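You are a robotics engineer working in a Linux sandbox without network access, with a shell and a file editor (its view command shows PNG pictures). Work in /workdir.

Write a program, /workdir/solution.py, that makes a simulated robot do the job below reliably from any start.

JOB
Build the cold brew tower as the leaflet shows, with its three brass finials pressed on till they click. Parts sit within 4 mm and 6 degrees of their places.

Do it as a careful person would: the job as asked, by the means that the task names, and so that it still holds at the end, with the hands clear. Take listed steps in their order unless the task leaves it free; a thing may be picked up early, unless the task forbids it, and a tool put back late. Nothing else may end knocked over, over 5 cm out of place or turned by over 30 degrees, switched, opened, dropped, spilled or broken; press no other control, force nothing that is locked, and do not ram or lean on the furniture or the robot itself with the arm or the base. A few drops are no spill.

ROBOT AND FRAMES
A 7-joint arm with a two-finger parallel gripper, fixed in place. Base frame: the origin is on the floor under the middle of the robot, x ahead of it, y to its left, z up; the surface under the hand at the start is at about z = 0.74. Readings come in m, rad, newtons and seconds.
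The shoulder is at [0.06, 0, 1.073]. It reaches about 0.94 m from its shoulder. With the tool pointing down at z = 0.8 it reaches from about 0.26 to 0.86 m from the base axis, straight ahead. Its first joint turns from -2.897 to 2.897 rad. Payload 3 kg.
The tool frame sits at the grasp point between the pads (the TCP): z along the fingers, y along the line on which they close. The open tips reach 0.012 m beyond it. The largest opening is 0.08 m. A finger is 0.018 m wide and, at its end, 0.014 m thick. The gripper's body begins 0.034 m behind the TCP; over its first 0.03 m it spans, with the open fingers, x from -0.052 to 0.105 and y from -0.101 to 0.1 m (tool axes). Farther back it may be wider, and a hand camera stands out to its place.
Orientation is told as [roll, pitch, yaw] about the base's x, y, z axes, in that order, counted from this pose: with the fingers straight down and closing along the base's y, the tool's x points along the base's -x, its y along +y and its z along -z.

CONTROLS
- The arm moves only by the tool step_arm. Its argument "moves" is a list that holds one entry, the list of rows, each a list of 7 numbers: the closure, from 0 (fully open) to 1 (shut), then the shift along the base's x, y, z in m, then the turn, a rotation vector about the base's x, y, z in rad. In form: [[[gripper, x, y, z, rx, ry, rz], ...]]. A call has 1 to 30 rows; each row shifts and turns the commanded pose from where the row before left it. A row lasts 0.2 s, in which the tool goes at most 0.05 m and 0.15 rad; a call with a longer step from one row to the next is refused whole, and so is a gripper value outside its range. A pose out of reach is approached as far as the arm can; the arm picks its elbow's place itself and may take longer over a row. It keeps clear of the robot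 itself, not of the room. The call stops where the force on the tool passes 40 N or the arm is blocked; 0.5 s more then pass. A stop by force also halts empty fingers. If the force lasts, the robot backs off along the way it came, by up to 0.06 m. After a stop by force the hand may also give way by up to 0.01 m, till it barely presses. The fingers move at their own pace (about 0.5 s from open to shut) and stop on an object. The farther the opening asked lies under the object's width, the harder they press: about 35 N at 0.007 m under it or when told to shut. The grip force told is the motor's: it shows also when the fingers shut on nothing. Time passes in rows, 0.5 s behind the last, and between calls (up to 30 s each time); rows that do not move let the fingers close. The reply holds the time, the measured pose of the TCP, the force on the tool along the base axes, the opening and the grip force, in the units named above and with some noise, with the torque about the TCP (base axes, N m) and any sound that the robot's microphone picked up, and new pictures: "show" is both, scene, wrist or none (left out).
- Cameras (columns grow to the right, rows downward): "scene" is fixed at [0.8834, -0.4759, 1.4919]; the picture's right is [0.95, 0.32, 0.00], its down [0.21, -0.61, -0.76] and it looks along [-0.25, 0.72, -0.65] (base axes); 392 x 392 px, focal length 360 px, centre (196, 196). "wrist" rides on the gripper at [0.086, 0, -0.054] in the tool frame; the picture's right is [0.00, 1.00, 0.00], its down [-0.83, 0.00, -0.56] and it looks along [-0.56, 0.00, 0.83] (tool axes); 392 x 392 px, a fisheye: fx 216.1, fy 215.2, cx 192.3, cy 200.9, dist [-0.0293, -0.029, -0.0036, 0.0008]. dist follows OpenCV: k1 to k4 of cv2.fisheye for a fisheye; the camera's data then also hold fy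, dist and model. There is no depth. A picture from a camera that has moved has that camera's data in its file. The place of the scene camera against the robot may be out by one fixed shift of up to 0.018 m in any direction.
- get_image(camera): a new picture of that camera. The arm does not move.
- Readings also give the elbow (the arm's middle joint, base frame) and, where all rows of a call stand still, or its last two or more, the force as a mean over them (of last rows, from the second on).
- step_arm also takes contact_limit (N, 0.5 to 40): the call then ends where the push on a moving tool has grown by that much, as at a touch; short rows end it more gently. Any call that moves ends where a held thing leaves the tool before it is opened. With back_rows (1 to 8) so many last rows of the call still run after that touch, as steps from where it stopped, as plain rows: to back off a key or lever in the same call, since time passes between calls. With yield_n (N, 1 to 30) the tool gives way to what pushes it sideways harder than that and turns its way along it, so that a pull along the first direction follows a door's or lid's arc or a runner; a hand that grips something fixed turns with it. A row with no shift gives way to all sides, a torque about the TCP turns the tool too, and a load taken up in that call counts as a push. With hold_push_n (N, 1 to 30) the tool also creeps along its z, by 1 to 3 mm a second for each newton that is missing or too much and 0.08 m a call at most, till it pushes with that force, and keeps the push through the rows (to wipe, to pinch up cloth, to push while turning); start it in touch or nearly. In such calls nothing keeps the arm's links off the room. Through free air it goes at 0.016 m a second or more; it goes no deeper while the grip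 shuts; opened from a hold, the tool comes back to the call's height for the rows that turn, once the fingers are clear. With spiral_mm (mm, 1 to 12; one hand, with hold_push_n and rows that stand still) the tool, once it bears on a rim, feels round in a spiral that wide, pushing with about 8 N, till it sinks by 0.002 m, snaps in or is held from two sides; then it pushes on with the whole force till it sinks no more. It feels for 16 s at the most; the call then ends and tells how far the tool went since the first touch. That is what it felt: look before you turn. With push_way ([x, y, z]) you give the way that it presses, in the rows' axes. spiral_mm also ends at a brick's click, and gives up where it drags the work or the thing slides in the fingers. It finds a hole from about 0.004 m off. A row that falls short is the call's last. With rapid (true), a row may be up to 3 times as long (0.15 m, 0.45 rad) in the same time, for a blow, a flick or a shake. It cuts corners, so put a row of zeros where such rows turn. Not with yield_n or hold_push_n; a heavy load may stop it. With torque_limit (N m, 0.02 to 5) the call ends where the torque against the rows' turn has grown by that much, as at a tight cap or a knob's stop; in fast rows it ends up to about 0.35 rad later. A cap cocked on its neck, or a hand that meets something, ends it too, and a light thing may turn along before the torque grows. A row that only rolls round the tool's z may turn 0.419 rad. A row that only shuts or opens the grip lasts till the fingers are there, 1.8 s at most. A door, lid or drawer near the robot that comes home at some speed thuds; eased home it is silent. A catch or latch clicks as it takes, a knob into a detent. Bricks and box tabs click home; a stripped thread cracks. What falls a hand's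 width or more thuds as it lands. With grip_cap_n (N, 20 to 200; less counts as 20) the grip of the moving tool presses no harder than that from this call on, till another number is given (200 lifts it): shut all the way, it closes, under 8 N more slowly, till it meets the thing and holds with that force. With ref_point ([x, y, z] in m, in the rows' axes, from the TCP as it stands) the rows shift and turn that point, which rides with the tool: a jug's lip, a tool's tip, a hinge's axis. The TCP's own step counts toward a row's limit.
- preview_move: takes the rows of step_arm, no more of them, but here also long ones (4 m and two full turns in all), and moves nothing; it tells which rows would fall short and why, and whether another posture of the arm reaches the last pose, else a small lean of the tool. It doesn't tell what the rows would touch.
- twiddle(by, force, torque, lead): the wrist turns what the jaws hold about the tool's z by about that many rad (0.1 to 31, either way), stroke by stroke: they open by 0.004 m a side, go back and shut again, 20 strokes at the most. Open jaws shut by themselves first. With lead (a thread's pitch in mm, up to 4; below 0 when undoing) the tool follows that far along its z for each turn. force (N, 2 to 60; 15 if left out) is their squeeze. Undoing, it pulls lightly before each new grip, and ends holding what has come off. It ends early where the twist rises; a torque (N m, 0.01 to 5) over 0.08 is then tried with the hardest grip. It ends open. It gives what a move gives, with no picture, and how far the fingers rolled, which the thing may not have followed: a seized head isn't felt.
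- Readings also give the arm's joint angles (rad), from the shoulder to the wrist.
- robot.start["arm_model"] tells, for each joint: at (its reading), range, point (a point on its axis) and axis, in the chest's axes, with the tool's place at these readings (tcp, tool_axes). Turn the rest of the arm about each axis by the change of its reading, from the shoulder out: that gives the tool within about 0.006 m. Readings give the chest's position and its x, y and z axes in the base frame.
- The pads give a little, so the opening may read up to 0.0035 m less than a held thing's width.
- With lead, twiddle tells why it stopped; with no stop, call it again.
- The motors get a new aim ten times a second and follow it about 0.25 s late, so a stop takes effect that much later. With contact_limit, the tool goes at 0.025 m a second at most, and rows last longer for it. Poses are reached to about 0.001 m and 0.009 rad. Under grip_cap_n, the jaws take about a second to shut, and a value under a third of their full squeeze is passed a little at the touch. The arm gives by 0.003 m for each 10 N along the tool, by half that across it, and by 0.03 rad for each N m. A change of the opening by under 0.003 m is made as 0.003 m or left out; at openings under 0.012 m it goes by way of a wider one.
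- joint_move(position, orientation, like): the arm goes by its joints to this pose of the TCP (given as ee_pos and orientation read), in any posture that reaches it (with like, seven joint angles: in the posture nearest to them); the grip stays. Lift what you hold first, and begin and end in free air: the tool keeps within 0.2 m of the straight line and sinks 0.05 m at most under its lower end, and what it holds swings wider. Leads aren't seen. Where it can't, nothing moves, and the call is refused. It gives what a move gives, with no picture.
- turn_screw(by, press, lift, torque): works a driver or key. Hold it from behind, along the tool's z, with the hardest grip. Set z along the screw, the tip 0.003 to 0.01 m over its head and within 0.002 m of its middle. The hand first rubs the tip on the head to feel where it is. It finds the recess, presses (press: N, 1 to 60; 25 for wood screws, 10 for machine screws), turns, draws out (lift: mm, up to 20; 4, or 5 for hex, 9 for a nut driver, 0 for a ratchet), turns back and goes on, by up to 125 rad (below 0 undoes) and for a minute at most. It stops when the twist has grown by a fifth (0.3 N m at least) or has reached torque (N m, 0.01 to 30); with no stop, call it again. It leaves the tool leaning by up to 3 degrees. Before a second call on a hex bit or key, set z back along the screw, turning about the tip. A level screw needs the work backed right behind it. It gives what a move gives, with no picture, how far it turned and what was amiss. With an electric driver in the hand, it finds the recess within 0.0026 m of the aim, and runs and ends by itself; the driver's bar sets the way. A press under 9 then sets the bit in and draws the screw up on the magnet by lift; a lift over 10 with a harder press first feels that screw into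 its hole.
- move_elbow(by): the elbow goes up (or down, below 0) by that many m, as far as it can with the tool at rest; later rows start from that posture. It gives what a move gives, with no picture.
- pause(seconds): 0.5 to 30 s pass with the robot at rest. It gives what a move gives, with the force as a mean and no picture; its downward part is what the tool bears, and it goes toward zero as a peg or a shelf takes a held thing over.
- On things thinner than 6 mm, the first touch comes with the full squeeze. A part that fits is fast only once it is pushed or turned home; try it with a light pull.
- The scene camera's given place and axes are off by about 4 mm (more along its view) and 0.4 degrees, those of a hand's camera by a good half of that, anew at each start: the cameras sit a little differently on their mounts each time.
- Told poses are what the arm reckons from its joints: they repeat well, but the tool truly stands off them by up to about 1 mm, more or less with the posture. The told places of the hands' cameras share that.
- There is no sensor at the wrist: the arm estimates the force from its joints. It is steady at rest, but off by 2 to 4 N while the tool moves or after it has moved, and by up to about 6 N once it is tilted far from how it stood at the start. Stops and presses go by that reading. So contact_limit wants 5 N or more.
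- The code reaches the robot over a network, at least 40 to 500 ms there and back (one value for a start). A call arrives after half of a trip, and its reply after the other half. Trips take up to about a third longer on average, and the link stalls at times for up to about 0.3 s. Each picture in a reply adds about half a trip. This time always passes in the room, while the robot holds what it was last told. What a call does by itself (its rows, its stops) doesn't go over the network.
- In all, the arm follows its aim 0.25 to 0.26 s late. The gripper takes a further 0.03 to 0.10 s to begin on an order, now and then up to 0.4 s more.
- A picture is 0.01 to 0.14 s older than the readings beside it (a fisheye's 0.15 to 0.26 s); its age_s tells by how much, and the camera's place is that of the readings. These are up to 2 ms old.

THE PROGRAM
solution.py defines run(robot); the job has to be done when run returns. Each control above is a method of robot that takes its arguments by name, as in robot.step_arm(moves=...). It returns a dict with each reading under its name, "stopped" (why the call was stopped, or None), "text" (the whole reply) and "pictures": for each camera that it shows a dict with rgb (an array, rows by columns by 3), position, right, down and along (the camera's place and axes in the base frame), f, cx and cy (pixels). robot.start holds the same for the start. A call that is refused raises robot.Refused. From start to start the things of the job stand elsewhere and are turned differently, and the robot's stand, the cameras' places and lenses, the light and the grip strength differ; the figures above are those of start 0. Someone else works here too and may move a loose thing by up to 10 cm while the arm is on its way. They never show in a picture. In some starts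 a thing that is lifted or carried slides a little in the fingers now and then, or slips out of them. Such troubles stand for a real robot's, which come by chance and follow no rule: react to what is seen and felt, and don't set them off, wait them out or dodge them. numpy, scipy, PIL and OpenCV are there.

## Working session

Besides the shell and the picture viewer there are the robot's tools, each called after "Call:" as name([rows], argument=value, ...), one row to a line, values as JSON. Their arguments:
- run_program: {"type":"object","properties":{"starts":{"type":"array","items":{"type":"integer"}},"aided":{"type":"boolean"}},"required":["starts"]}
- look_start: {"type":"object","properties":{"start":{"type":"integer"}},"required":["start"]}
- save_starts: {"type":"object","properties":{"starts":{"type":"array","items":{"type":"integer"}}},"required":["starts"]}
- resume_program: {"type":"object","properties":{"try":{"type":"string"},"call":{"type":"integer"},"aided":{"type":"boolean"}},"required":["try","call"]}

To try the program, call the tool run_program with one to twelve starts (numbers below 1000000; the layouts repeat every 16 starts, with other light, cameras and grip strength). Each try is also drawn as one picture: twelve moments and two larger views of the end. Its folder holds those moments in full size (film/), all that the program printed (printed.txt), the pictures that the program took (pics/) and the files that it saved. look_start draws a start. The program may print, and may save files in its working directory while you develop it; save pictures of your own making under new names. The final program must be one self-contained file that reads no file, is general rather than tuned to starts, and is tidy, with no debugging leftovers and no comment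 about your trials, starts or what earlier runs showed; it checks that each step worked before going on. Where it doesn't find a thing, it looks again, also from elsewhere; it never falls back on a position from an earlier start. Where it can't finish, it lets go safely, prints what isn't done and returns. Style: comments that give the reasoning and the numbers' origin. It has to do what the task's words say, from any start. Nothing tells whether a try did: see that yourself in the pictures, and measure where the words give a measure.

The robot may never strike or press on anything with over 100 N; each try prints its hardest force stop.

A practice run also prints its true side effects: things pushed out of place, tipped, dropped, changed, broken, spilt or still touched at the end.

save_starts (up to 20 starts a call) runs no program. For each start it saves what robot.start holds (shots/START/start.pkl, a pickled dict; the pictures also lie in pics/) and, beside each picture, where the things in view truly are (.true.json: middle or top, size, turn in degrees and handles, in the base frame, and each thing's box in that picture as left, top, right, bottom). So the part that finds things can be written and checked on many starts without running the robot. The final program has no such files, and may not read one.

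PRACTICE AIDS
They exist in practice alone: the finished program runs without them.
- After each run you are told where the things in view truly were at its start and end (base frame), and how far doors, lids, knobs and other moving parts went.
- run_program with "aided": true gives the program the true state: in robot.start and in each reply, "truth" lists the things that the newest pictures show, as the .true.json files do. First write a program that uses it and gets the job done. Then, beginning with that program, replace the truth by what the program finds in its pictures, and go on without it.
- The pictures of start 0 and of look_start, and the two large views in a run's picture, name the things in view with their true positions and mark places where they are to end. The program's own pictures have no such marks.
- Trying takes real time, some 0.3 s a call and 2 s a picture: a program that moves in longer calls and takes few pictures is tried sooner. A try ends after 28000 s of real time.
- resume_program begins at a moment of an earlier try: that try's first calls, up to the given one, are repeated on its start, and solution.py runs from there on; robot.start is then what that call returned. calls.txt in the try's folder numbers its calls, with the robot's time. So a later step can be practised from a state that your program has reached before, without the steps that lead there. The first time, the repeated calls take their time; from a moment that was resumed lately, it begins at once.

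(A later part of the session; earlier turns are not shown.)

```bash
cd /workdir && cat runs/035_start89/notes.txt | tail -60 && cat runs/035_start89/printed.txt | tail -20 && wc -l src/*.py
```

```text
 1036 again finial [0.31  0.409 0.752] lean 0.00 sup 0.85
 1044   rated 45/0.80(0.310 0.410 0.752 y-0.00 l0.00) 45/0.80(0.310 0.410 0.752 y-0.00 l0.00) 15/0.46(0.308 0.406 0.750 y-2.02 l1.57) 14/0.46(0.308 0.406 0.750 y-2.02 l1.57)
 1044 again close finial [0.31  0.41  0.752] lean 0.00 yaw -0.00 sup 0.80
 1044   locate finial        sup 0.81 d [-0.  -0.3 -0.1] [0. 0. 0.]
 1044   locate finial        sup 0.86 d [0.  0.2 0.1] [0. 0. 0.]
 1044 plan finial r 0.57 twist 0.70 pitch 0.00 lower 0.00
 1055   locate finial        sup 0.82 d [-0.7 -0.5 -0.1] [0. 0. 0.]
 1055   locate finial        sup 0.87 d [0.1 0.6 0. ] [0. 0. 0.]
 1057   locate finial        sup 0.83 d [-0.2 -0.  -0.1] [0. 0. 0.]
 1057   locate finial        sup 0.89 d [-0.1  0.8 -0. ] [0. 0. 0.]
 1061 gripped finial 0.0191 26.3 servo 0.3
 1061   ref    finial        sup 0.72 d [-0.2 -0.   0.1] [-0.  0.  0.]
 1065   !! stopped in row 5: the held thing left the tool; the commanded pose is now the measured one {} [ 0.29  0.29 -0.04  2.16  0.01  0.69 -0.71]
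PRINT finial 1: the finial slipped out of the fingers
 1072   rated 22/0.71(0.562 0.176 0.750 y-0.73 l1.57) 22/0.71(0.562 0.176 0.750 y-0.73 l1.57) 21/0.70(0.562 0.176 0.750 y-0.68 l1.57) 21/0.70(0.562 0.176 0.750 y-0.68 l1.57)
 1072 again finial [0.562 0.176 0.75 ] lean 1.57 sup 0.71
 1080   rated 39/0.68(0.562 0.176 0.750 y-0.69 l1.57) 39/0.68(0.562 0.176 0.750 y-0.70 l1.57) 39/0.68(0.562 0.176 0.750 y-0.71 l1.57) 10/0.00(0.607 0.140 0.752 y-0.00 l0.00)
 1080 again close finial [0.562 0.176 0.75 ] lean 1.57 yaw -0.69 sup 0.68
 1080   locate finial        sup 0.67 d [-0.1  0.   0. ] [ 0.  0. -3.]
 1080   locate finial        sup 0.69 d [ 0.1 -0.   0.1] [ 0.  0. -5.]
 1080 plan finial r 0.57 twist 0.00 pitch 0.00 lower 0.00
 1092   locate finial        sup 0.78 d [ 0.1  0.9 -0. ] [0. 0. 0.]
 1097   locate finial        sup 0.78 d [-0.2 -0.1 -0.2] [0. 0. 0.]
 1097   locate finial        sup 0.78 d [0.1 0.2 0. ] [ -0.   0. -10.]
 1102 gripped finial 0.0189 25.8 servo 0.4
 1102   ref    finial        sup 0.67 d [ 0.2 -0.2  0.1] [ 0. -0. -0.]
 1112   hand   finial        sup 0.00 d [-0.  -0.1 -0. ] [0. 0. 0.] pts [15, 15, 11, 7]
 1112   hover  shelf         sup 0.70 d [-0.2 -0.1  0.6] [ 0.  0. -1.]
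 1117 miss [ 0.003 -0.299 13.699] servo 0.6 0.9 0.3
 1120 down stopped in row 12: [0.603 0.301 0.999] [-0.4, -0.8, 0.0]
 1121   touch  finial        sup 0.00 d [-0.  -0.2 -0. ] [0. 0. 0.] pts [10, 10, 7, 3]
 1126   placed finial        sup 0.46 d [0.1 0.1 0.2] [0. 0. 0.]
 1126   free   finial        sup 0.48 d [-0.2  0.3  0.7] [18. -2. -0.]
 1132   !! None {'heard': 'snap'} [ 0.4   0.32 -0.04  1.7   0.01  1.11 -0.  ] servo 0.4
 1132 pressed 15 [ 0.31   0.289 -4.5  ] [-1.5, -0.9, 14.4] 1
 1134 === finial 2 (call 480)
 1134 plan finial r 0.48 twist 0.00 pitch 0.00 lower 0.00
 1144   locate finial        sup 0.88 d [-0.   0.1  0.3] [0. 0. 0.]
 1147   locate finial        sup 0.82 d [-0.  -0.1  0. ] [0. 0. 0.]
 1151 gripped finial 0.0189 25.6 servo 0.5
 1151   ref    finial        sup 0.52 d [ 0.1 -0.5  0.2] [0. 0. 0.]
 1166   hand   finial        sup 0.00 d [ 0.  -0.2 -0. ] [0. 0. 0.] pts [11, 11, 8, 4]
 1166   hover  shelf         sup 0.81 d [0.2 0.1 0.3] [0. 0. 1.]
 1173 miss [ 0.324  0.031 12.409] servo 0.4 0.4 0.6 0.4 0.3
 1176 down stopped in row 12: [0.624 0.031 0.409] [-3.2, -0.3, 0.4]
 1177   touch  finial        sup 0.00 d [ 0.  -0.5  0.9] [-0. -0. -0.] pts [3, 4, 7, 2]
 1177 SLID finial touch [-0.016 -0.454 -0.923] [3, 4, 7, 2]
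 1182   placed finial        sup 0.53 d [0.7 0.2 0.4] [-0.  0.  0.]
 1182   free   finial        sup 0.58 d [-0.2  0.2  2. ] [ 5.  9. -0.]
 1188   !! None {'heard': 'snap'} [ 0.43  0.58  0.09  1.31 -0.05  1.24  0.03] servo 0.9
 1188 pressed 15 [-0.383  0.342 -4.4  ] [-1.7, -0.3, 15.3] 2
 1191 === finial 3 (call 507)
PRINT finial 3: no room for a grip on the finial
PRINT finial 3: no room for a grip on the finial
PRINT finial 3: no room for a grip on the finial
PRINT finial 3: no room for a grip on the finial
PRINT finial 3: no room for a grip on the finial
PRINT finial 3: no room for a grip on the finial
 1200   locate base          sup 0.59 d [ 0.4 -0.1  0.1] [-0.  0. -4.]
PRINT Not done: the finial 3 is not in place; still to be placed: finial 3, water glass, needle, blue lid
carafe: the carafe slipped out of the fingers
  492 SLID carafe hand [ 2.195 -0.212  0.101] [90, 90, 97, 98, 93]
  633 SLID shelf hand [-0.977 -0.649  4.328] [16, 16, 62, 123]
  870 SLID beech post hand [-0.058 -0.181 17.681] [-1, -1, 15, 10]
upper shelf: the shelf slipped out of the fingers
  994 SLID shelf hand [-0.618 -0.392  3.337] [16, 16, 56, 113]
finial 1: the finial slipped out of the fingers
finial 1: the finial slipped out of the fingers
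 1177 SLID finial touch [-0.016 -0.454 -0.923] [3, 4, 7, 2]
finial 3: no room for a grip on the finial
finial 3: no room for a grip on the finial
finial 3: no room for a grip on the finial
finial 3: no room for a grip on the finial
finial 3: no room for a grip on the finial
finial 3: no room for a grip on the finial
Not done: the finial 3 is not in place; still to be placed: finial 3, water glass, needle, blue lid
built 17 clicks 2
   282 src/a_shapes.py
   243 src/b_view.py
   304 src/c_map.py
   325 src/d_room.py
    92 src/e_arm.py
   230 src/f_plan.py
   302 src/g_bench.py
   410 src/h_job.py
  2188 total
```

```bash
cd /workdir && cat src/a_shapes.py src/e_arm.py
```

```text
"""Build the cold brew tower in the order of the leaflet.

The wrist camera maps the table and is calibrated on the round base.  Every
part then goes through the same cycle: look, grip, measure it in the hand,
measure its seat, lower it under a force guard, check the depth, let go and
look again.  Lengths are in metres, angles in radians, all in the base frame.
"""
from dataclasses import dataclass, replace
from functools import cached_property
from itertools import chain

import cv2
import numpy as np
from scipy.optimize import least_squares
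from scipy.spatial.transform import Rotation

TABLE = 0.74                             # height of the table top
SHOULDER = np.array([0.06, 0.0, 1.073])
UP = np.array([0.0, 0.0, 1.0])
THIRDS = np.arange(3) * 2 * np.pi / 3    # the tower has three-fold symmetry


class Trouble(Exception):
    """A step did not work; the text says what was seen or felt."""


def turn(yaw=0.0, pitch=0.0):
    """Rotation by pitch about y, then by yaw about z."""
    c, s, cp, sp = np.cos(yaw), np.sin(yaw), np.cos(pitch), np.sin(pitch)
    return np.array([[c * cp, -s, c * sp], [s * cp, c, s * sp], [-sp, 0, cp]])


def heading(angle):
    angle = np.asarray(angle, float)
    return np.stack([np.cos(angle), np.sin(angle), 0 * angle], -1)


def wrap(angle, period=2 * np.pi):
    return (angle + period / 2) % period - period / 2


def polar(point):
    """Distance and azimuth of a point from the shoulder's upright axis."""
    dx, dy = point[0] - SHOULDER[0], point[1] - SHOULDER[1]
    return np.hypot(dx, dy), np.arctan2(dy, dx)


def apart(a, b):
    return np.hypot(a[0] - b[0], a[1] - b[1])


# --------------------------------------------------------------------------
# The kit.  Sizes are measured from close wrist pictures of each part and from
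# the jaws' opening on it.  A part's frame has its origin under its middle.
# --------------------------------------------------------------------------

SPACING = 0.0015    # between outline points: about 3 px at working distance
PITCH = 0.068       # radius of the circle on which the three posts stand
PIN = 0.0049        # radius of pins, tenons and the valve needle
POST = 0.0094       # radius of a post's wooden body


def ring(r, z, x=0.0, y=0.0):
    """Points and tangents of a level circle."""
    angles = np.linspace(0, 2 * np.pi, int(np.clip(2 * np.pi * r / SPACING, 16, 140)), False)
    return heading(angles) * r + [x, y, z], heading(angles + np.pi / 2)


def segment(a, b):
    a, b = np.array(a, float), np.array(b, float)
    length = np.linalg.norm(b - a)
    count = int(np.clip(length / SPACING, 3, 40))
    along = (np.arange(count)[:, None] + 0.5) / count
    return a + along * (b - a), np.tile((b - a) / length, (count, 1))


@dataclass
class Shape:
    """What a kind of part looks like, what room it takes and how it is held."""
    height: float
    solid: list          # upright cylinders (x, y, r, bottom, top)
    edges: list = ()     # sharp edges, as (points, tangents)
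    walls: list = ()     # cylinders (x, y, r, bottom, top) seen by their sides
    domes: list = ()     # half balls (x, y, r, z of the middle)
    width: float = 0.0   # between the pads
    tips: float = 0.0    # height of the fingertips over the part's foot
    clear: bool = False  # glass hides nothing behind it
    lies: tuple = ()     # the leans at which it can lie on its side; flat parts do not
    fallen: object = None    # the shape that it then shows, if that is another

    @property
    def overlap(self):
        """How far the fingers reach down it, and so how far it can slide and still be held."""
        return self.height - self.tips

    def outline(self, eye):
        """Points and tangents of all edges and silhouettes seen from eye."""
        curves = list(self.edges)
        for x, y, r, bottom, top in self.walls:
            toward = np.arctan2(eye[1] - y, eye[0] - x)
            if apart(eye, (x, y)) > 1.3 * r:
                aside = np.arccos(r / apart(eye, (x, y)))
                for side in heading([toward - aside, toward + aside]) * r + [x, y, 0]:
                    curves.append(segment(side + bottom * UP, side + top * UP))
        for x, y, r, z in self.domes:
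            sight = eye - [x, y, z]
            distance = np.linalg.norm(sight)
            axes = np.linalg.svd(sight[None])[2][[1, 2, 0]]
            points, tangents = ring(r * np.sqrt(1 - (r / distance) ** 2), 0)
            points = points @ axes + sight * (r / distance) ** 2
            upper = points[:, 2] > 0
            curves.append((points[upper] + [x, y, z], tangents[upper] @ axes))
        return np.vstack([c[0] for c in curves]), np.vstack([c[1] for c in curves])


def post_shape(tenon, sleeve, shoulder, top):
    """A wooden body with a tenon or a brass sleeve below and a chamfered pin on top."""
    walls = [(0, 0, POST, tenon, shoulder), (0, 0, PIN, shoulder, top - 0.0015)]
    rings = {(POST, tenon), (POST, sleeve), (POST, shoulder), (PIN, shoulder), (PIN, top - 0.0015), (0.0034, top)}
    if tenon:
        walls.append((0, 0, PIN, 0.001, tenon))
        rings.add((PIN, 0.001))
    return Shape(top, walls + [(0, 0, 0.0034, 0, top)], [ring(*size) for size in sorted(rings)], walls,
                 width=2 * POST, tips=shoulder - 0.018, lies=(np.pi / 2,))


def lid_shape(r, hole):
    """A flange of 9 mm on a plug; the fingertips stay just over the flange's edge."""
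    flange = (0, 0, r, 0.007, 0.016)
    edges = [ring(r, 0.016), ring(r, 0.007), ring(hole, 0.016), ring(r - 0.004, 0), ring(hole, 0)]
    return Shape(0.016, [flange, (0, 0, r - 0.004, 0, 0.007)], edges, [flange], width=2 * r, tips=0.0075)


def glass_shape(r, height, band, foot):
    """A glass with walls of 3 mm and a coloured band, maybe on a narrower foot, onto
    which it can tip when it lies.  Seen through both walls it is all but opaque."""
    body, under = (0, 0, r, foot, height), [(0, 0, 0.022, 0, foot)] * (foot > 0)
    glass = Shape(height, [body, *under], [ring(r, band - 0.0022), ring(r, band + 0.0022), ring(r, height), ring(r - 0.003, height)],
                  [body], width=2 * r, tips=max(height - 0.038, foot + 0.005), clear=True,
                  lies=(np.pi / 2, *(np.arctan2(foot, r - 0.022) for _ in under)))
    bottoms = [ring(radius, bottom) for _, _, radius, bottom, _ in glass.solid]
    return replace(glass, fallen=replace(glass, edges=glass.edges + bottoms, walls=glass.solid, clear=False))


def filter_shape():
    """A disc with a stem.  The disc's lower edge is lost in its shadow unless it lies."""
    shape = Shape(0.080, [(0, 0, 0.0185, 0, 0.0048), (0, 0, 0.004, 0, 0.080)],
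                  [ring(0.0185, 0.0048), ring(0.004, 0.0048), ring(0.0038, 0.080)], [(0, 0, 0.004, 0.005, 0.079)],
                  width=0.008, tips=0.056, lies=(1.76,))
    return replace(shape, fallen=replace(shape, edges=shape.edges + [ring(0.0185, 0)]))


def shelf_shape():
    """A ring with three arms 30 mm wide, each with a hole for a pin."""
    top, outer, half = 0.012, 0.0405, 0.015
    edges, solid = [ring(0.0235, top)], [(0, 0, outer, 0, top)]
    rim, rim_tangents = ring(outer, top)
    bare = np.abs(wrap(np.arctan2(rim[:, 1], rim[:, 0]), THIRDS[1])) > 0.45
    edges.append((rim[bare], rim_tangents[bare]))
    for way, across in zip(heading(THIRDS), heading(THIRDS + np.pi / 2)):
        end, end_tangents = ring(half, top, *way[:2] * (PITCH - 0.0006))
        beyond = end @ way > PITCH
        edges += [ring(0.006, top, *way[:2] * PITCH), (end[beyond], end_tangents[beyond])]
        for side in (-half * across + top * UP, half * across + top * UP):
            edges.append(segment(side + outer * way, side + PITCH * way))
        solid += [(*way[:2] * r, half, 0, top) for r in (0.043, 0.055, PITCH)]
    return Shape(top, solid, edges, width=2 * half, tips=0.002)


# Places in the rack's frame: walnut posts and needle in one row at 50 mm,
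# beech posts in a second row between them.  z is each part's foot.
RACK_PLACES = ([("walnut post", (x, 0.025, 0.008)) for x in (0.025, -0.025, -0.075)]
               + [("beech post", (x, -0.025, 0.024)) for x in (0.05, 0.0, -0.05)]
               + [("needle", (0.075, 0.025, 0.006))])
RACK_CORNERS = np.array([[x * 0.1, y * 0.05, 0.024] for x, y in ((1, 1), (-1, 1), (-1, -1), (1, -1))])

SHAPES = {
    "base": Shape(0.026, [(0, 0, 0.09, 0.004, 0.026)],
                  [ring(0.09, 0.026), ring(0.09, 0.004), ring(0.03, 0.026)]
                  + [ring(0.0052, 0.026, *way[:2] * PITCH) for way in heading(THIRDS)]),
    "rack": Shape(0.024, [(x, y, r, 0, 0.024)    # its box, filled with ever smaller cylinders
                          for r, xs, ys in ((0.051, np.linspace(-0.05, 0.05, 5), (0,)), (0.026, (-0.075, 0.075), (-0.025, 0, 0.025)),
                                            (0.011, (-0.091, 0.091), (-0.041, 0.041))) for x in xs for y in ys],
                  [segment(RACK_CORNERS[i - 1], RACK_CORNERS[i]) for i in range(4)]),
    "walnut post": post_shape(0.016, 0.016, 0.136, 0.162),
    "beech post": post_shape(0.0, 0.015, 0.100, 0.122),
    "needle": Shape(0.105, [(0, 0, PIN, 0.0023, 0.104), (0, 0, 0.003, 0, 0.105)], [ring(0.0039, 0.105), ring(PIN, 0.0023)],
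                    [(0, 0, PIN, 0.0023, 0.104)], width=2 * PIN, tips=0.075, lies=(np.pi / 2,)),
    "coaster": Shape(0.016, [(0, 0, 0.0289, 0, 0.016)],
                     [ring(0.0289, 0.016), ring(0.026, 0.016), ring(0.0289, 0.0013)],
                     [(0, 0, 0.0289, 0.001, 0.016)], width=0.058, tips=0.006),
    "carafe": glass_shape(0.025, 0.072, 0.058, 0.0),
    "grounds glass": glass_shape(0.027, 0.056, 0.046, 0.02),
    "water glass": glass_shape(0.029, 0.075, 0.065, 0.02),
    "white lid": lid_shape(0.025, 0.0079),
    "red lid": lid_shape(0.027, 0.0064),
    "blue lid": lid_shape(0.029, 0.0064),
    "filter": filter_shape(),
    "finial": Shape(0.024, [(0, 0, 0.0098, 0, 0.012), (0, 0, 0.0067, 0, 0.0205), (0, 0, 0.002, 0, 0.023)],
                    [ring(0.0098, 0.0013)], [(0, 0, 0.0098, 0.001, 0.012)], [(0, 0, 0.0095, 0.0138)],
                    width=0.0196, tips=0.002, lies=(np.pi / 2,)),
    "shelf": shelf_shape(),
    "leaflet": Shape(0.26, [(0, 0, 0, 0, 0)]),
}
PERIODS = {"base": THIRDS[1], "shelf": THIRDS[1], "rack": np.pi, "leaflet": 2 * np.pi}    # all else is round


@dataclass(eq=False)
class Part:
    """One thing on the table and where it is believed to be."""
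    kind: str
    at: np.ndarray
    axes: np.ndarray
    built: bool = False     # it is a part of the tower
    racked: bool = False    # it stands in the rack
    shape: Shape = None

    def __post_init__(self):
        self.shape = self.shape or SHAPES[self.kind]

    @property
    def yaw(self):
        return np.arctan2(-self.axes[0, 1], self.axes[1, 1])

    @property
    def lean(self):
        return np.arccos(np.clip(self.axes[2, 2], -1, 1))

    @property
    def lying(self):
        return self.lean > 0.3

    @property
    def looks(self):
        return self.lying and self.shape.fallen or self.shape

    @property
    def middle(self):
        return self.point([0, 0, self.shape.height / 2])

    @property
    def lowest(self):
        _, _, r, bottom, top = np.array(self.shape.solid, float).T
        return self.at[2] + (np.minimum(bottom * self.axes[2, 2], top * self.axes[2, 2]) - r * np.sin(self.lean)).min()

    def point(self, local):
        return self.at + np.asarray(local, float) @ self.axes.T

    def cylinders(self):
        """The room it takes, as upright cylinders (x, y, r, bottom, top) in the base frame."""
        if self.lying:    # a row of them along its axis
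            row = np.array([(x, y, z, r) for x, y, r, bottom, top in self.shape.solid
                            for z in np.linspace(bottom, top, 2 + int((top - bottom) / max(r, 0.008)))])
            middles, radii = self.point(row[:, :3]), row[:, 3]
            return np.c_[middles[:, :2], radii, middles[:, 2] - radii, middles[:, 2] + radii]
        solid = np.array(self.shape.solid, float)
        middles = self.point(np.c_[solid[:, :2], solid[:, 3:].mean(1)])
        half = (solid[:, 4] - solid[:, 3]) / 2
        return np.c_[middles[:, :2], solid[:, 2], middles[:, 2] - half, middles[:, 2] + half]


def resting(kind, middle, yaw=0.0, lean=0.0, floor=TABLE):
    """A part that rests on a level floor, with its top leaning toward yaw."""
    part = Part(kind, np.zeros(3), turn(yaw, lean))
    part.at = np.r_[middle[:2] - part.middle[:2], floor - (part.lowest if lean else 0)]
    return part


def cylinders_of(parts):
    return np.vstack([part.cylinders() for part in parts] + [np.zeros((0, 5))])


def as_one(group):
    """Upright parts that move together, as one part in the place of the first."""
    first, whole = group[0], Shape(0.0, [], [], [], [])
    for part in (part for part in group if not part.shape.clear):
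        at, axes = (part.at - first.at) @ first.axes, first.axes.T @ part.axes
        whole.edges += [(at + points @ axes.T, tangents @ axes.T) for points, tangents in part.shape.edges]
        for all_of_them, own in ((whole.solid, part.shape.solid), (whole.walls, part.shape.walls)):
            all_of_them += [(*(at + axes @ [x, y, 0])[:2], r, at[2] + bottom, at[2] + top) for x, y, r, bottom, top in own]
    whole.height = max(cylinder[4] for cylinder in whole.solid)
    return replace(first, shape=whole)

# --------------------------------------------------------------------------
# The arm.
# --------------------------------------------------------------------------

FULL_OPENING = 0.08
TOUCH = 6.0    # N; the force reading wanders by up to 4 N while the arm moves


class Arm:
    """Turns poses into rows.  Rows count from the commanded pose, so that is
    kept here; after a stop it is wherever the tool has come to rest."""

    def __init__(self, robot):
        self.robot = robot
        self.closure = float(np.clip(1 - robot.start["opening"] / FULL_OPENING, 0, 1))
        self.clicks = self.crashes = 0
        self.adopt(robot.start)

    def adopt(self, reply):
        self.reply = reply
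        self.aim_tcp, self.aim_axes = self.tcp, self.axes

    @property
    def tcp(self):
        return np.array(self.reply["ee_pos"], float)

    @property
    def axes(self):
        return tool_axes(self.reply)

    @property
    def opening(self):
        return self.reply["opening"]

    @property
    def pose(self):
        """The commanded pose."""
        yaw, roll, pitch = Rotation.from_matrix(self.aim_axes @ FINGERS_DOWN).as_euler("ZXY")
        return Pose(self.aim_tcp, yaw, pitch, roll * (abs(roll) > 0.03))    # less is only the arm's give

    def rows_to(self, pose, step):
        shift = pose.tcp - self.aim_tcp
        rotation = Rotation.from_matrix(pose.axes @ self.aim_axes.T).as_rotvec()
        count = int(np.ceil(max(np.linalg.norm(shift) / step, np.linalg.norm(rotation) / 0.12, 1)))
        self.aim_tcp, self.aim_axes = pose.tcp, pose.axes
        return [[self.closure, *shift / count, *rotation / count]] * count

    def move(self, poses=(), step=0.03, rest=0, show=None, **guard):
        """Go through the poses, then stand for rest rows.  Returns why the move
        was stopped, or None."""
        rows = [row for pose in poses for row in self.rows_to(pose, step)] + [[self.closure] + [0] * 6] * rest
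        while rows:
            batch, rows = np.array(rows[:30], float).tolist(), rows[30:]
            extra = {"show": show} if show and not rows else {}
            try:
                self.reply = self.robot.step_arm(moves=[batch], **extra, **guard)
            except self.robot.Refused as refusal:
                self.adopt(self.reply)
                return f"refused: {refusal}"
            DEV.call(self, batch, guard)  #dev
            self.clicks += any(sound in str(self.reply.get("heard")) for sound in ("click", "snap"))
            self.crashes += "crash" in str(self.reply.get("heard"))
            why = self.reply["stopped"] or next((key for key in self.reply if key.startswith("out of reach")), None)
            if why:
                self.adopt(self.reply)
                return why
        # Free poses are reached to 1 mm and 0.009 rad; more means that a push has shifted the count.
        if np.linalg.norm(self.tcp - self.aim_tcp) > 0.0013 or np.linalg.norm(self.axes - self.aim_axes) > 0.018:
            self.adopt(self.reply)
        return None

    def jaws(self, opening, **options):
        self.closure = float(np.clip(1 - opening / FULL_OPENING, 0, 1))
        return self.move(rest=3, **options)

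    def straighten(self):
        """The elbow drifts aside as the hand goes round, which costs reach and
        swings the forearm.  Bring it back to its highest; the tool keeps its pose."""
        pose, angles = self.pose, np.array(self.reply["joint angles"])
        wrist, elbow = pose.links[:2]
        if np.linalg.norm(self.reply["elbow"] - elbow) < 0.025 or not pose.possible():
            return
        angles[[0, 2, 4, 5, 6]] = polar(wrist)[1], 0.0, *pose.wrist_angles
        before = np.linalg.norm(self.reply["elbow"] - elbow)  #dev
        orientation = Rotation.from_matrix(pose.axes @ FINGERS_DOWN).as_euler("xyz")
        try:
            self.adopt(self.robot.joint_move(position=pose.tcp.tolist(), orientation=orientation.tolist(), like=angles.tolist()))
        except self.robot.Refused:
            self.adopt(self.robot.move_elbow(by=0.15))
            DEV.note("  !! joint_move refused")  #dev
        DEV.note("elbow", before, np.linalg.norm(self.reply["elbow"] - elbow), np.array(self.reply["joint angles"]) - angles, (self.tcp - pose.tcp) * 1e3, self.reply["stopped"])  #dev
```

```bash
cd /workdir && cat src/d_room.py
```

```text
# --------------------------------------------------------------------------
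# Where the hand may go: reach, clearance, grips and routes.
# --------------------------------------------------------------------------

WRIST_REACH = 0.708         # shoulder to wrist; the links add up to 0.719
TWISTS = (-1.85, 3.4)       # tool yaw less azimuth that the last joint allows, 0.2 to spare
AMPLE = 0.012               # clearance beyond which a grip gets no better
TIGHT = 0.003               # least clearance that is accepted


def cross(a, b):
    return np.array([a[1] * b[2] - a[2] * b[1], a[2] * b[0] - a[0] * b[2], a[0] * b[1] - a[1] * b[0]])


def angle_about(axis, start, end):
    return np.arctan2(cross(start, end) @ axis, start @ end)


@dataclass
class Pose:
    """A pose of the tool.  At twist 0 the camera is on the robot's side of the
    fingers; a positive pitch raises the camera and tips the fingers toward it.
    It rolls only round a lying glass; else the pads stay flat on upright sides."""
    tcp: np.ndarray
    yaw: float
    pitch: float = 0.0
    roll: float = 0.0

    @cached_property
    def axes(self):
        c, s = np.cos(self.roll), np.sin(self.roll)
        return turn(self.yaw) @ [[1, 0, 0], [0, c, -s], [0, s, c]] @ turn(0, self.pitch) @ FINGERS_DOWN

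    @property
    def twist(self):
        """Counted within the last joint's travel, so it is unambiguous."""
        middle = np.mean(TWISTS)
        return middle + wrap(self.yaw - polar(self.tcp)[1] - middle)

    @property
    def camera(self):
        return self.tcp + self.axes @ [0.086, 0, -0.054]

    def sees(self, point):
        """Whether the point is well inside the wrist picture, which ends at 0.92 rad."""
        sight = (point - self.camera) @ self.axes
        return sight @ [-0.56, 0, 0.83] > np.cos(0.72) * np.linalg.norm(sight)

    def moved(self, shift):
        return replace(self, tcp=self.tcp + shift)

    def at_height(self, z):
        return self.moved((z - self.tcp[2]) * UP)

    @cached_property
    def links(self):
        """Wrist and elbow, the wrist's cross axis and the forearm's axis, with the
        elbow at its highest.  From the arm's model: the wrist lies 0.207 behind
        the TCP and 0.088 aside, the links are 0.327 and 0.393 long, and the
        forearm's axis passes 0.21 rad over the elbow."""
        fingers, azimuth, dip = self.axes[:, 2], polar(self.tcp)[1], 0.5
        for _ in range(4):
            ahead, level = turn(azimuth, dip).T[:2]
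            left = cross(ahead, fingers)
            if ahead @ fingers > 0.85 and left @ level < 0:    # the wrist bends back rather than rolling over
                left = -left
            left += 0.01 * (level - fingers * (level @ fingers))
            left /= np.linalg.norm(left)
            wrist = self.tcp - 0.207 * fingers - 0.088 * cross(fingers, left)
            (r, azimuth), rise = polar(wrist), wrist[2] - SHOULDER[2]
            length = min(np.hypot(r, rise), 0.719)
            dip = 0.21 - np.arctan2(rise, r) + np.arccos(min((length ** 2 + 0.393 ** 2 - 0.327 ** 2) / (2 * length * 0.393), 1))
        return wrist, wrist - 0.393 * turn(azimuth, dip - 0.21)[:, 0], left, turn(azimuth, dip)[:, 0]

    @property
    def wrist_angles(self):
        """The angles of the last three joints."""
        wrist, _, left, ahead = self.links
        across, fingers, level = self.axes[:, 1], self.axes[:, 2], heading(polar(wrist)[1] + np.pi / 2)
        return (angle_about(ahead, level, left), angle_about(left, ahead, fingers),
                wrap(angle_about(fingers, left, across) + self.twist) - self.twist)

    def overreach(self):
        return np.linalg.norm(self.links[0] - SHOULDER) - WRIST_REACH

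    def possible(self):
        if self.overreach() > 0 or polar(self.links[0])[0] < 0.17:    # nearer, the hand meets the robot's column
            return False
        # A wrist that is nearly straight cannot tilt sideways; it bends back by 0.57 at most.
        roll, bend, spin = self.wrist_angles
        return (abs(roll) < (1.8 if bend > 0.45 else 0.4) and bend > -0.35
                and TWISTS[0] <= min(self.twist, -spin) and max(self.twist, -spin) <= TWISTS[1])

    def within_reach(self):
        pose = self
        while pose.overreach() > 0 and polar(pose.tcp)[0] > 0.3:
            pose = pose.moved(-heading(polar(pose.tcp)[1]) * (pose.overreach() + 0.001))
        return pose


def facing(tcp, twist, pitch=0.0):
    return Pose(np.array(tcp, float), polar(tcp)[1] + twist, pitch)


def box_points(x, y, z, step=0.007):
    """Points on the faces of a box, as balls of no size."""
    axes = [np.linspace(*limits, int(np.ceil(abs(limits[1] - limits[0]) / step)) + 1) for limits in (x, y, z)]
    grid = np.stack(np.meshgrid(*axes, [0.0], indexing="ij"), -1)[:, :, :, 0]
    skin = np.ones(grid.shape[:3], bool)
    skin[1:-1, 1:-1, 1:-1] = False
    return grid[skin]


# The hand in tool axes as balls (x, y, z, r), from the data sheet and from
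# scene pictures: body, its thicker top, a box at the back, the camera with its
# stalk, then the arm's last link and the handle on it.
HAND = np.vstack([box_points((-0.021, 0.021), (-0.101, 0.101), (-0.035, -0.065), 0.009),
                  box_points((-0.028, 0.028), (-0.101, 0.101), (-0.08, -0.115), 0.014),
                  box_points((-0.053, -0.028), (-0.016, 0.016), (-0.048, -0.09), 0.009),
                  box_points((0.07, 0.112), (-0.016, 0.016), (-0.048, -0.09), 0.009),
                  [[0.045, 0, -0.1, 0.018], [0.07, 0, -0.095, 0.018], [0, 0, -0.15, 0.048],
                   [0, -0.06, -0.14, 0.036], [0, 0, -0.21, 0.06]]])
FINGER = np.vstack([box_points((-0.010, 0.010), (0, 0.015), (0.0127, -0.008), 0.005),
                    box_points((-0.011, 0.011), (0.002, 0.022), (-0.014, -0.019), 0.006),
                    box_points((-0.011, 0.011), (0.002, 0.027), (-0.025, -0.035), 0.006)])


def hand_balls(opening, held=None):
    """The hand with its fingers, and with the part that it holds (in tool axes)."""
    finger = FINGER + [0, opening / 2, 0, 0]
    balls = [HAND, finger, finger * [1, -1, 1, 1]]
    for x, y, r, bottom, top in held.shape.solid if held else ():
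        bottom -= max(held.shape.overlap - 0.02, 0)    # it may have slid by more than a route leaves free
        # Rings up the side, and more under the bottom, where a pin could strike.
        rings = [(r, z) for z in np.linspace(bottom, top, 2 + int((top - bottom) / 0.015))]
        for radius, z in rings + [(radius, bottom) for radius in np.arange(r - 0.009, 0, -0.009)]:
            points = held.point(heading(np.linspace(0, 2 * np.pi, 6 + int(radius / 0.002), False)) * radius + [x, y, z])
            balls.append(np.c_[points, np.zeros(len(points))])
    return np.vstack(balls)


# The forearm as balls (to the left of the wrist, back from it, r), from scene
# pictures.  It holds the wrist by a wide plate on its left.
FOREARM = np.array([[0, 0, 0.056], [0.04, 0, 0.06], [0.08, 0, 0.06], [0.095, 0.05, 0.042], [0.09, 0.09, 0.036],
                    [0.08, 0.135, 0.036], [0.05, 0.18, 0.046], [0, 0.22, 0.062], [0, 0.28, 0.062], [0, 0.34, 0.07]])
SWAY = 0.012      # how far the forearm strays from the model with the elbow set right,
DRIFT = 0.032     # and after a long way, on which the elbow drifts aside


def forearm_balls(pose, slack):
    wrist, _, left, ahead = pose.links
    return np.c_[wrist + FOREARM[:, :1] * left - FOREARM[:, 1:2] * ahead, FOREARM[:, 2] + slack]


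class Room:
    """The fixed surroundings: the leaflet, and the wall behind the table."""

    def __init__(self, table_map, leaflet):
        self.cells, self.inland, self.leaflet = table_map.cells, table_map.inland, leaflet
        self.caution = 0.0    # more room is left after each unforeseen contact

    def from_edge(self, points):
        cell = (points[..., :2] - self.cells[0, 0, :2]) / CELL
        return sample(self.inland, np.clip(cell, 0, len(self.inland) - 1))

    def from_leaflet(self, points):
        if self.leaflet is None:
            return np.ones(points.shape[:-1])
        inward, aside, up = np.moveaxis((points - self.leaflet.at) @ self.leaflet.axes, -1, 0)
        # A sheet that rises at 60 degrees to 0.26; its ends are known less well.
        return np.max([0.5 * up - 0.866 * inward - 0.003, np.abs(aside) - LEAFLET_HALF - 0.015, up - 0.27], 0)

    def is_free(self, points):
        """Whether points are over the table and in front of the leaflet, by the
        few millimetres to which those are known."""
        return (self.from_edge(points) > 0.005) & (self.from_leaflet(points) > 0.005)

    def clearance(self, pose, balls, cylinders, slack=SWAY):
        """Least distance from hand and forearm to the cylinders and the room."""
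        balls = np.vstack([np.c_[balls[:, :3] @ pose.axes.T + pose.tcp, balls[:, 3]], forearm_balls(pose, slack + self.caution)])
        points, radii = balls[:, :3], balls[:, 3]
        bulk = np.r_[:len(HAND), -len(FOREARM):0]    # only fingers and part are meant to come near the table
        least = min((self.from_leaflet(points) - radii).min(), (points[bulk, 2] - radii[bulk]).min() - TABLE)
        far = np.hypot(*(points - SHOULDER)[:, :2].T) > 0.9    # only there can the table end at a wall
        if far.any():
            least = min(least, (self.from_edge(points[far]) - radii[far]).min())
        low = points[:, 2] - radii < cylinders[:, 4].max(initial=0) + 0.05
        if low.any():
            points, radii = points[low].astype(np.float32), radii[low]
            corner = np.abs(cylinders[:, :2] - pose.tcp[:2]).max(1) - cylinders[:, 2]
            x, y, r, bottom, top = cylinders[(corner < 0.22) | (cylinders[:, 4] > TABLE + 0.1)].T[:, :, None].astype(np.float32)
            out = np.hypot(points[:, 0] - x, points[:, 1] - y) - r
            over = np.maximum(points[:, 2] - top, bottom - points[:, 2])
            gaps = np.hypot(np.maximum(out, 0), np.maximum(over, 0)) + np.minimum(np.maximum(out, over), 0)
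            least = (gaps - radii).min(initial=least)
        return least

    def shaft(self, pose, rise, balls, cylinders):
        """Least clearance on the way straight up from a pose."""
        if not pose.possible() or not pose.moved(rise * UP).possible():
            return -1.0
        least = 1.0
        for lift in np.linspace(0, rise, 2 + int(rise / 0.02)):
            least = min(least, self.clearance(pose.moved(lift * UP), balls, cylinders))
            if least < 0:
                break
        return least

    def route(self, start, goal, balls, cylinders):
        """Legs of poses from start to goal: up, across and down, as low as is
        safe, and bowed toward the robot if the tower is in the way."""
        ends = [(pose, min(self.clearance(pose, balls, cylinders), 0.02)) for pose in (start, goal)]

        def spare(pose, slack):
            # 25 mm are wanted in passing; near the ends, what the ends allow.
            wanted = min([0.025 + self.caution]
                         + [gap - 0.002 + 0.3 * (apart(pose.tcp, end.tcp) + 0.1 * abs(wrap(pose.yaw - end.yaw)))
                            for end, gap in ends])
            return self.clearance(pose, balls, cylinders, slack) - wanted

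        lowest, best = max(start.tcp[2], goal.tcp[2]), (-np.inf, None)
        far = apart(start.tcp, goal.tcp) > 0.11
        slacks = SWAY, DRIFT if far or abs(start.twist - goal.twist) > 0.3 else SWAY, SWAY
        if far:
            lowest = max(lowest, passing_height(start, balls), passing_height(goal, balls))
        options = [(height, bow) for height in np.arange(lowest, max(lowest, 1.25) + 0.01, 0.025) for bow in (0, 0.12, 0.3)]
        for height, bow in sorted(options, key=lambda option: option[0] + 0.6 * option[1]):
            high = start.at_height(height), goal.at_height(height)
            legs = [sweep(start, high[0]), sweep(*high, bow), sweep(high[1], goal)]
            worst = np.inf
            for pose, slack in ((pose, slack) for leg, slack in zip(legs, slacks) for pose in leg):
                worst = min(worst, spare(pose, slack))
                if worst < best[0]:
                    break
            if worst >= 0:
                return legs
            best = max(best, (worst, legs), key=lambda b: b[0])
        if best[0] < -0.012:
            raise Trouble("no clear way for the hand")
        return best[1]


def passing_height(pose, balls):
    """Loose parts may be moved unseen, so long ways lead over the tallest (0.08)."""
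    return TABLE + 0.09 - (balls[:, :3] @ pose.axes[2]).min()


def sweep(start, goal, bow=0.0):
    """Poses round the shoulder from start to goal, 2.5 cm or 0.1 rad apart."""
    first, last = (np.array([*polar(pose.tcp), pose.tcp[2], pose.twist, pose.pitch, pose.roll]) for pose in (start, goal))
    change = np.abs(last - first)
    length = np.linalg.norm(change[:3] * [1, max(first[0], last[0]), 1]) + 2 * bow
    count = int(np.ceil(max(length / 0.025, (change[1] + change[3:].sum()) / 0.1) - 1e-6))
    poses = []
    for share in np.arange(1, count + 1) / max(count, 1):
        r, azimuth, z, twist, pitch, roll = first + share * (last - first)
        r = max(r - bow * np.sin(np.pi * share), min(r, 0.36))
        poses.append(Pose(heading(azimuth) * r + [*SHOULDER[:2], z], azimuth + twist, pitch, roll).within_reach())
    return poses


@dataclass(frozen=True)
class Grip:
    """How the tool stands to a part while that is upright.  arm is, for a shelf,
    the angle of the gripped arm from the tool's yaw.  Round parts are taken at
    their middle, or with the TCP a little behind it; a lying one maybe lower
    down than usual, or with the tool rolled round it."""
    kind: str
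    pitch: float
    arm: float = 0.0
    behind: float = 0.0
    lower: float = 0.0
    roll: float = 0.0

    @property
    def opening(self):
        """5 mm a side to come straight down with, for which rolled jaws open wider."""
        return SHAPES[self.kind].width + 0.010 + 0.028 * abs(self.roll)

    @property
    def hold(self):
        """Height of the pads' middle over the part's foot: as low as the fingertips
        may go, with the end that is nearer to the palm still 3 mm from it."""
        shape, cos, sin = SHAPES[self.kind], np.cos(self.pitch), abs(np.sin(self.pitch))
        by_palm = [(top if cos > 0 else bottom) - (0.035 - r * sin) / cos for _, _, r, bottom, top in shape.solid]
        return (max if cos > 0 else min)(shape.tips + tips_under_pads(self.pitch) - self.lower, *by_palm)

    def pose(self, part, yaw):
        pose = Pose(part.point([0, 0, self.hold]) + self.behind * heading(yaw), yaw, self.pitch + lean_toward(part, yaw), self.roll)
        if part.lying:    # the fingertips, 0.015 thick, stay 1 mm over what it lies on
            tips = tips_under_pads(pose.pitch) * np.cos(self.roll) + (self.opening / 2 + 0.015) * abs(np.sin(self.roll))
            back = UP - np.tan(self.roll) * heading(yaw + np.pi / 2)
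            pose = pose.moved(max(part.lowest + 0.001 + tips - pose.tcp[2], 0) * back)
        if self.kind == "shelf":
            pose = pose.moved(0.053 * heading(yaw + self.arm))    # between the ring and the arm's hole
        return pose.moved(-0.003 * pose.axes[:, 2])    # the middle of the pads lies so far beyond the TCP

    def poses(self, part):
        if part.lying:
            yaws = part.yaw + np.array([0, np.pi])
        elif self.kind == "shelf":
            yaws = part.yaw + THIRDS - self.arm
        else:
            yaws = polar(part.at)[1] + np.arange(-10, 20) * np.pi / 18
        return [self.pose(part, yaw) for yaw in yaws]


def tips_under_pads(pitch):
    """The fingertips end 0.0097 beyond the middle of the pads and are 0.018 wide."""
    return 0.0097 * abs(np.cos(pitch)) + 0.009 * abs(np.sin(pitch))


def lean_toward(part, yaw):
    """The pitch that a tool with this yaw needs to follow a lying part's lean."""
    return np.arctan2(part.axes[:, 2] @ heading(yaw), part.axes[2, 2]) if part.lying else 0.0


def in_tool(part, tcp, axes):
    return replace(part, at=(part.at - tcp) @ axes, axes=axes.T @ part.axes)


def in_room(held, tcp, axes):
    return replace(held, at=tcp + axes @ held.at, axes=axes @ held.axes)
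```

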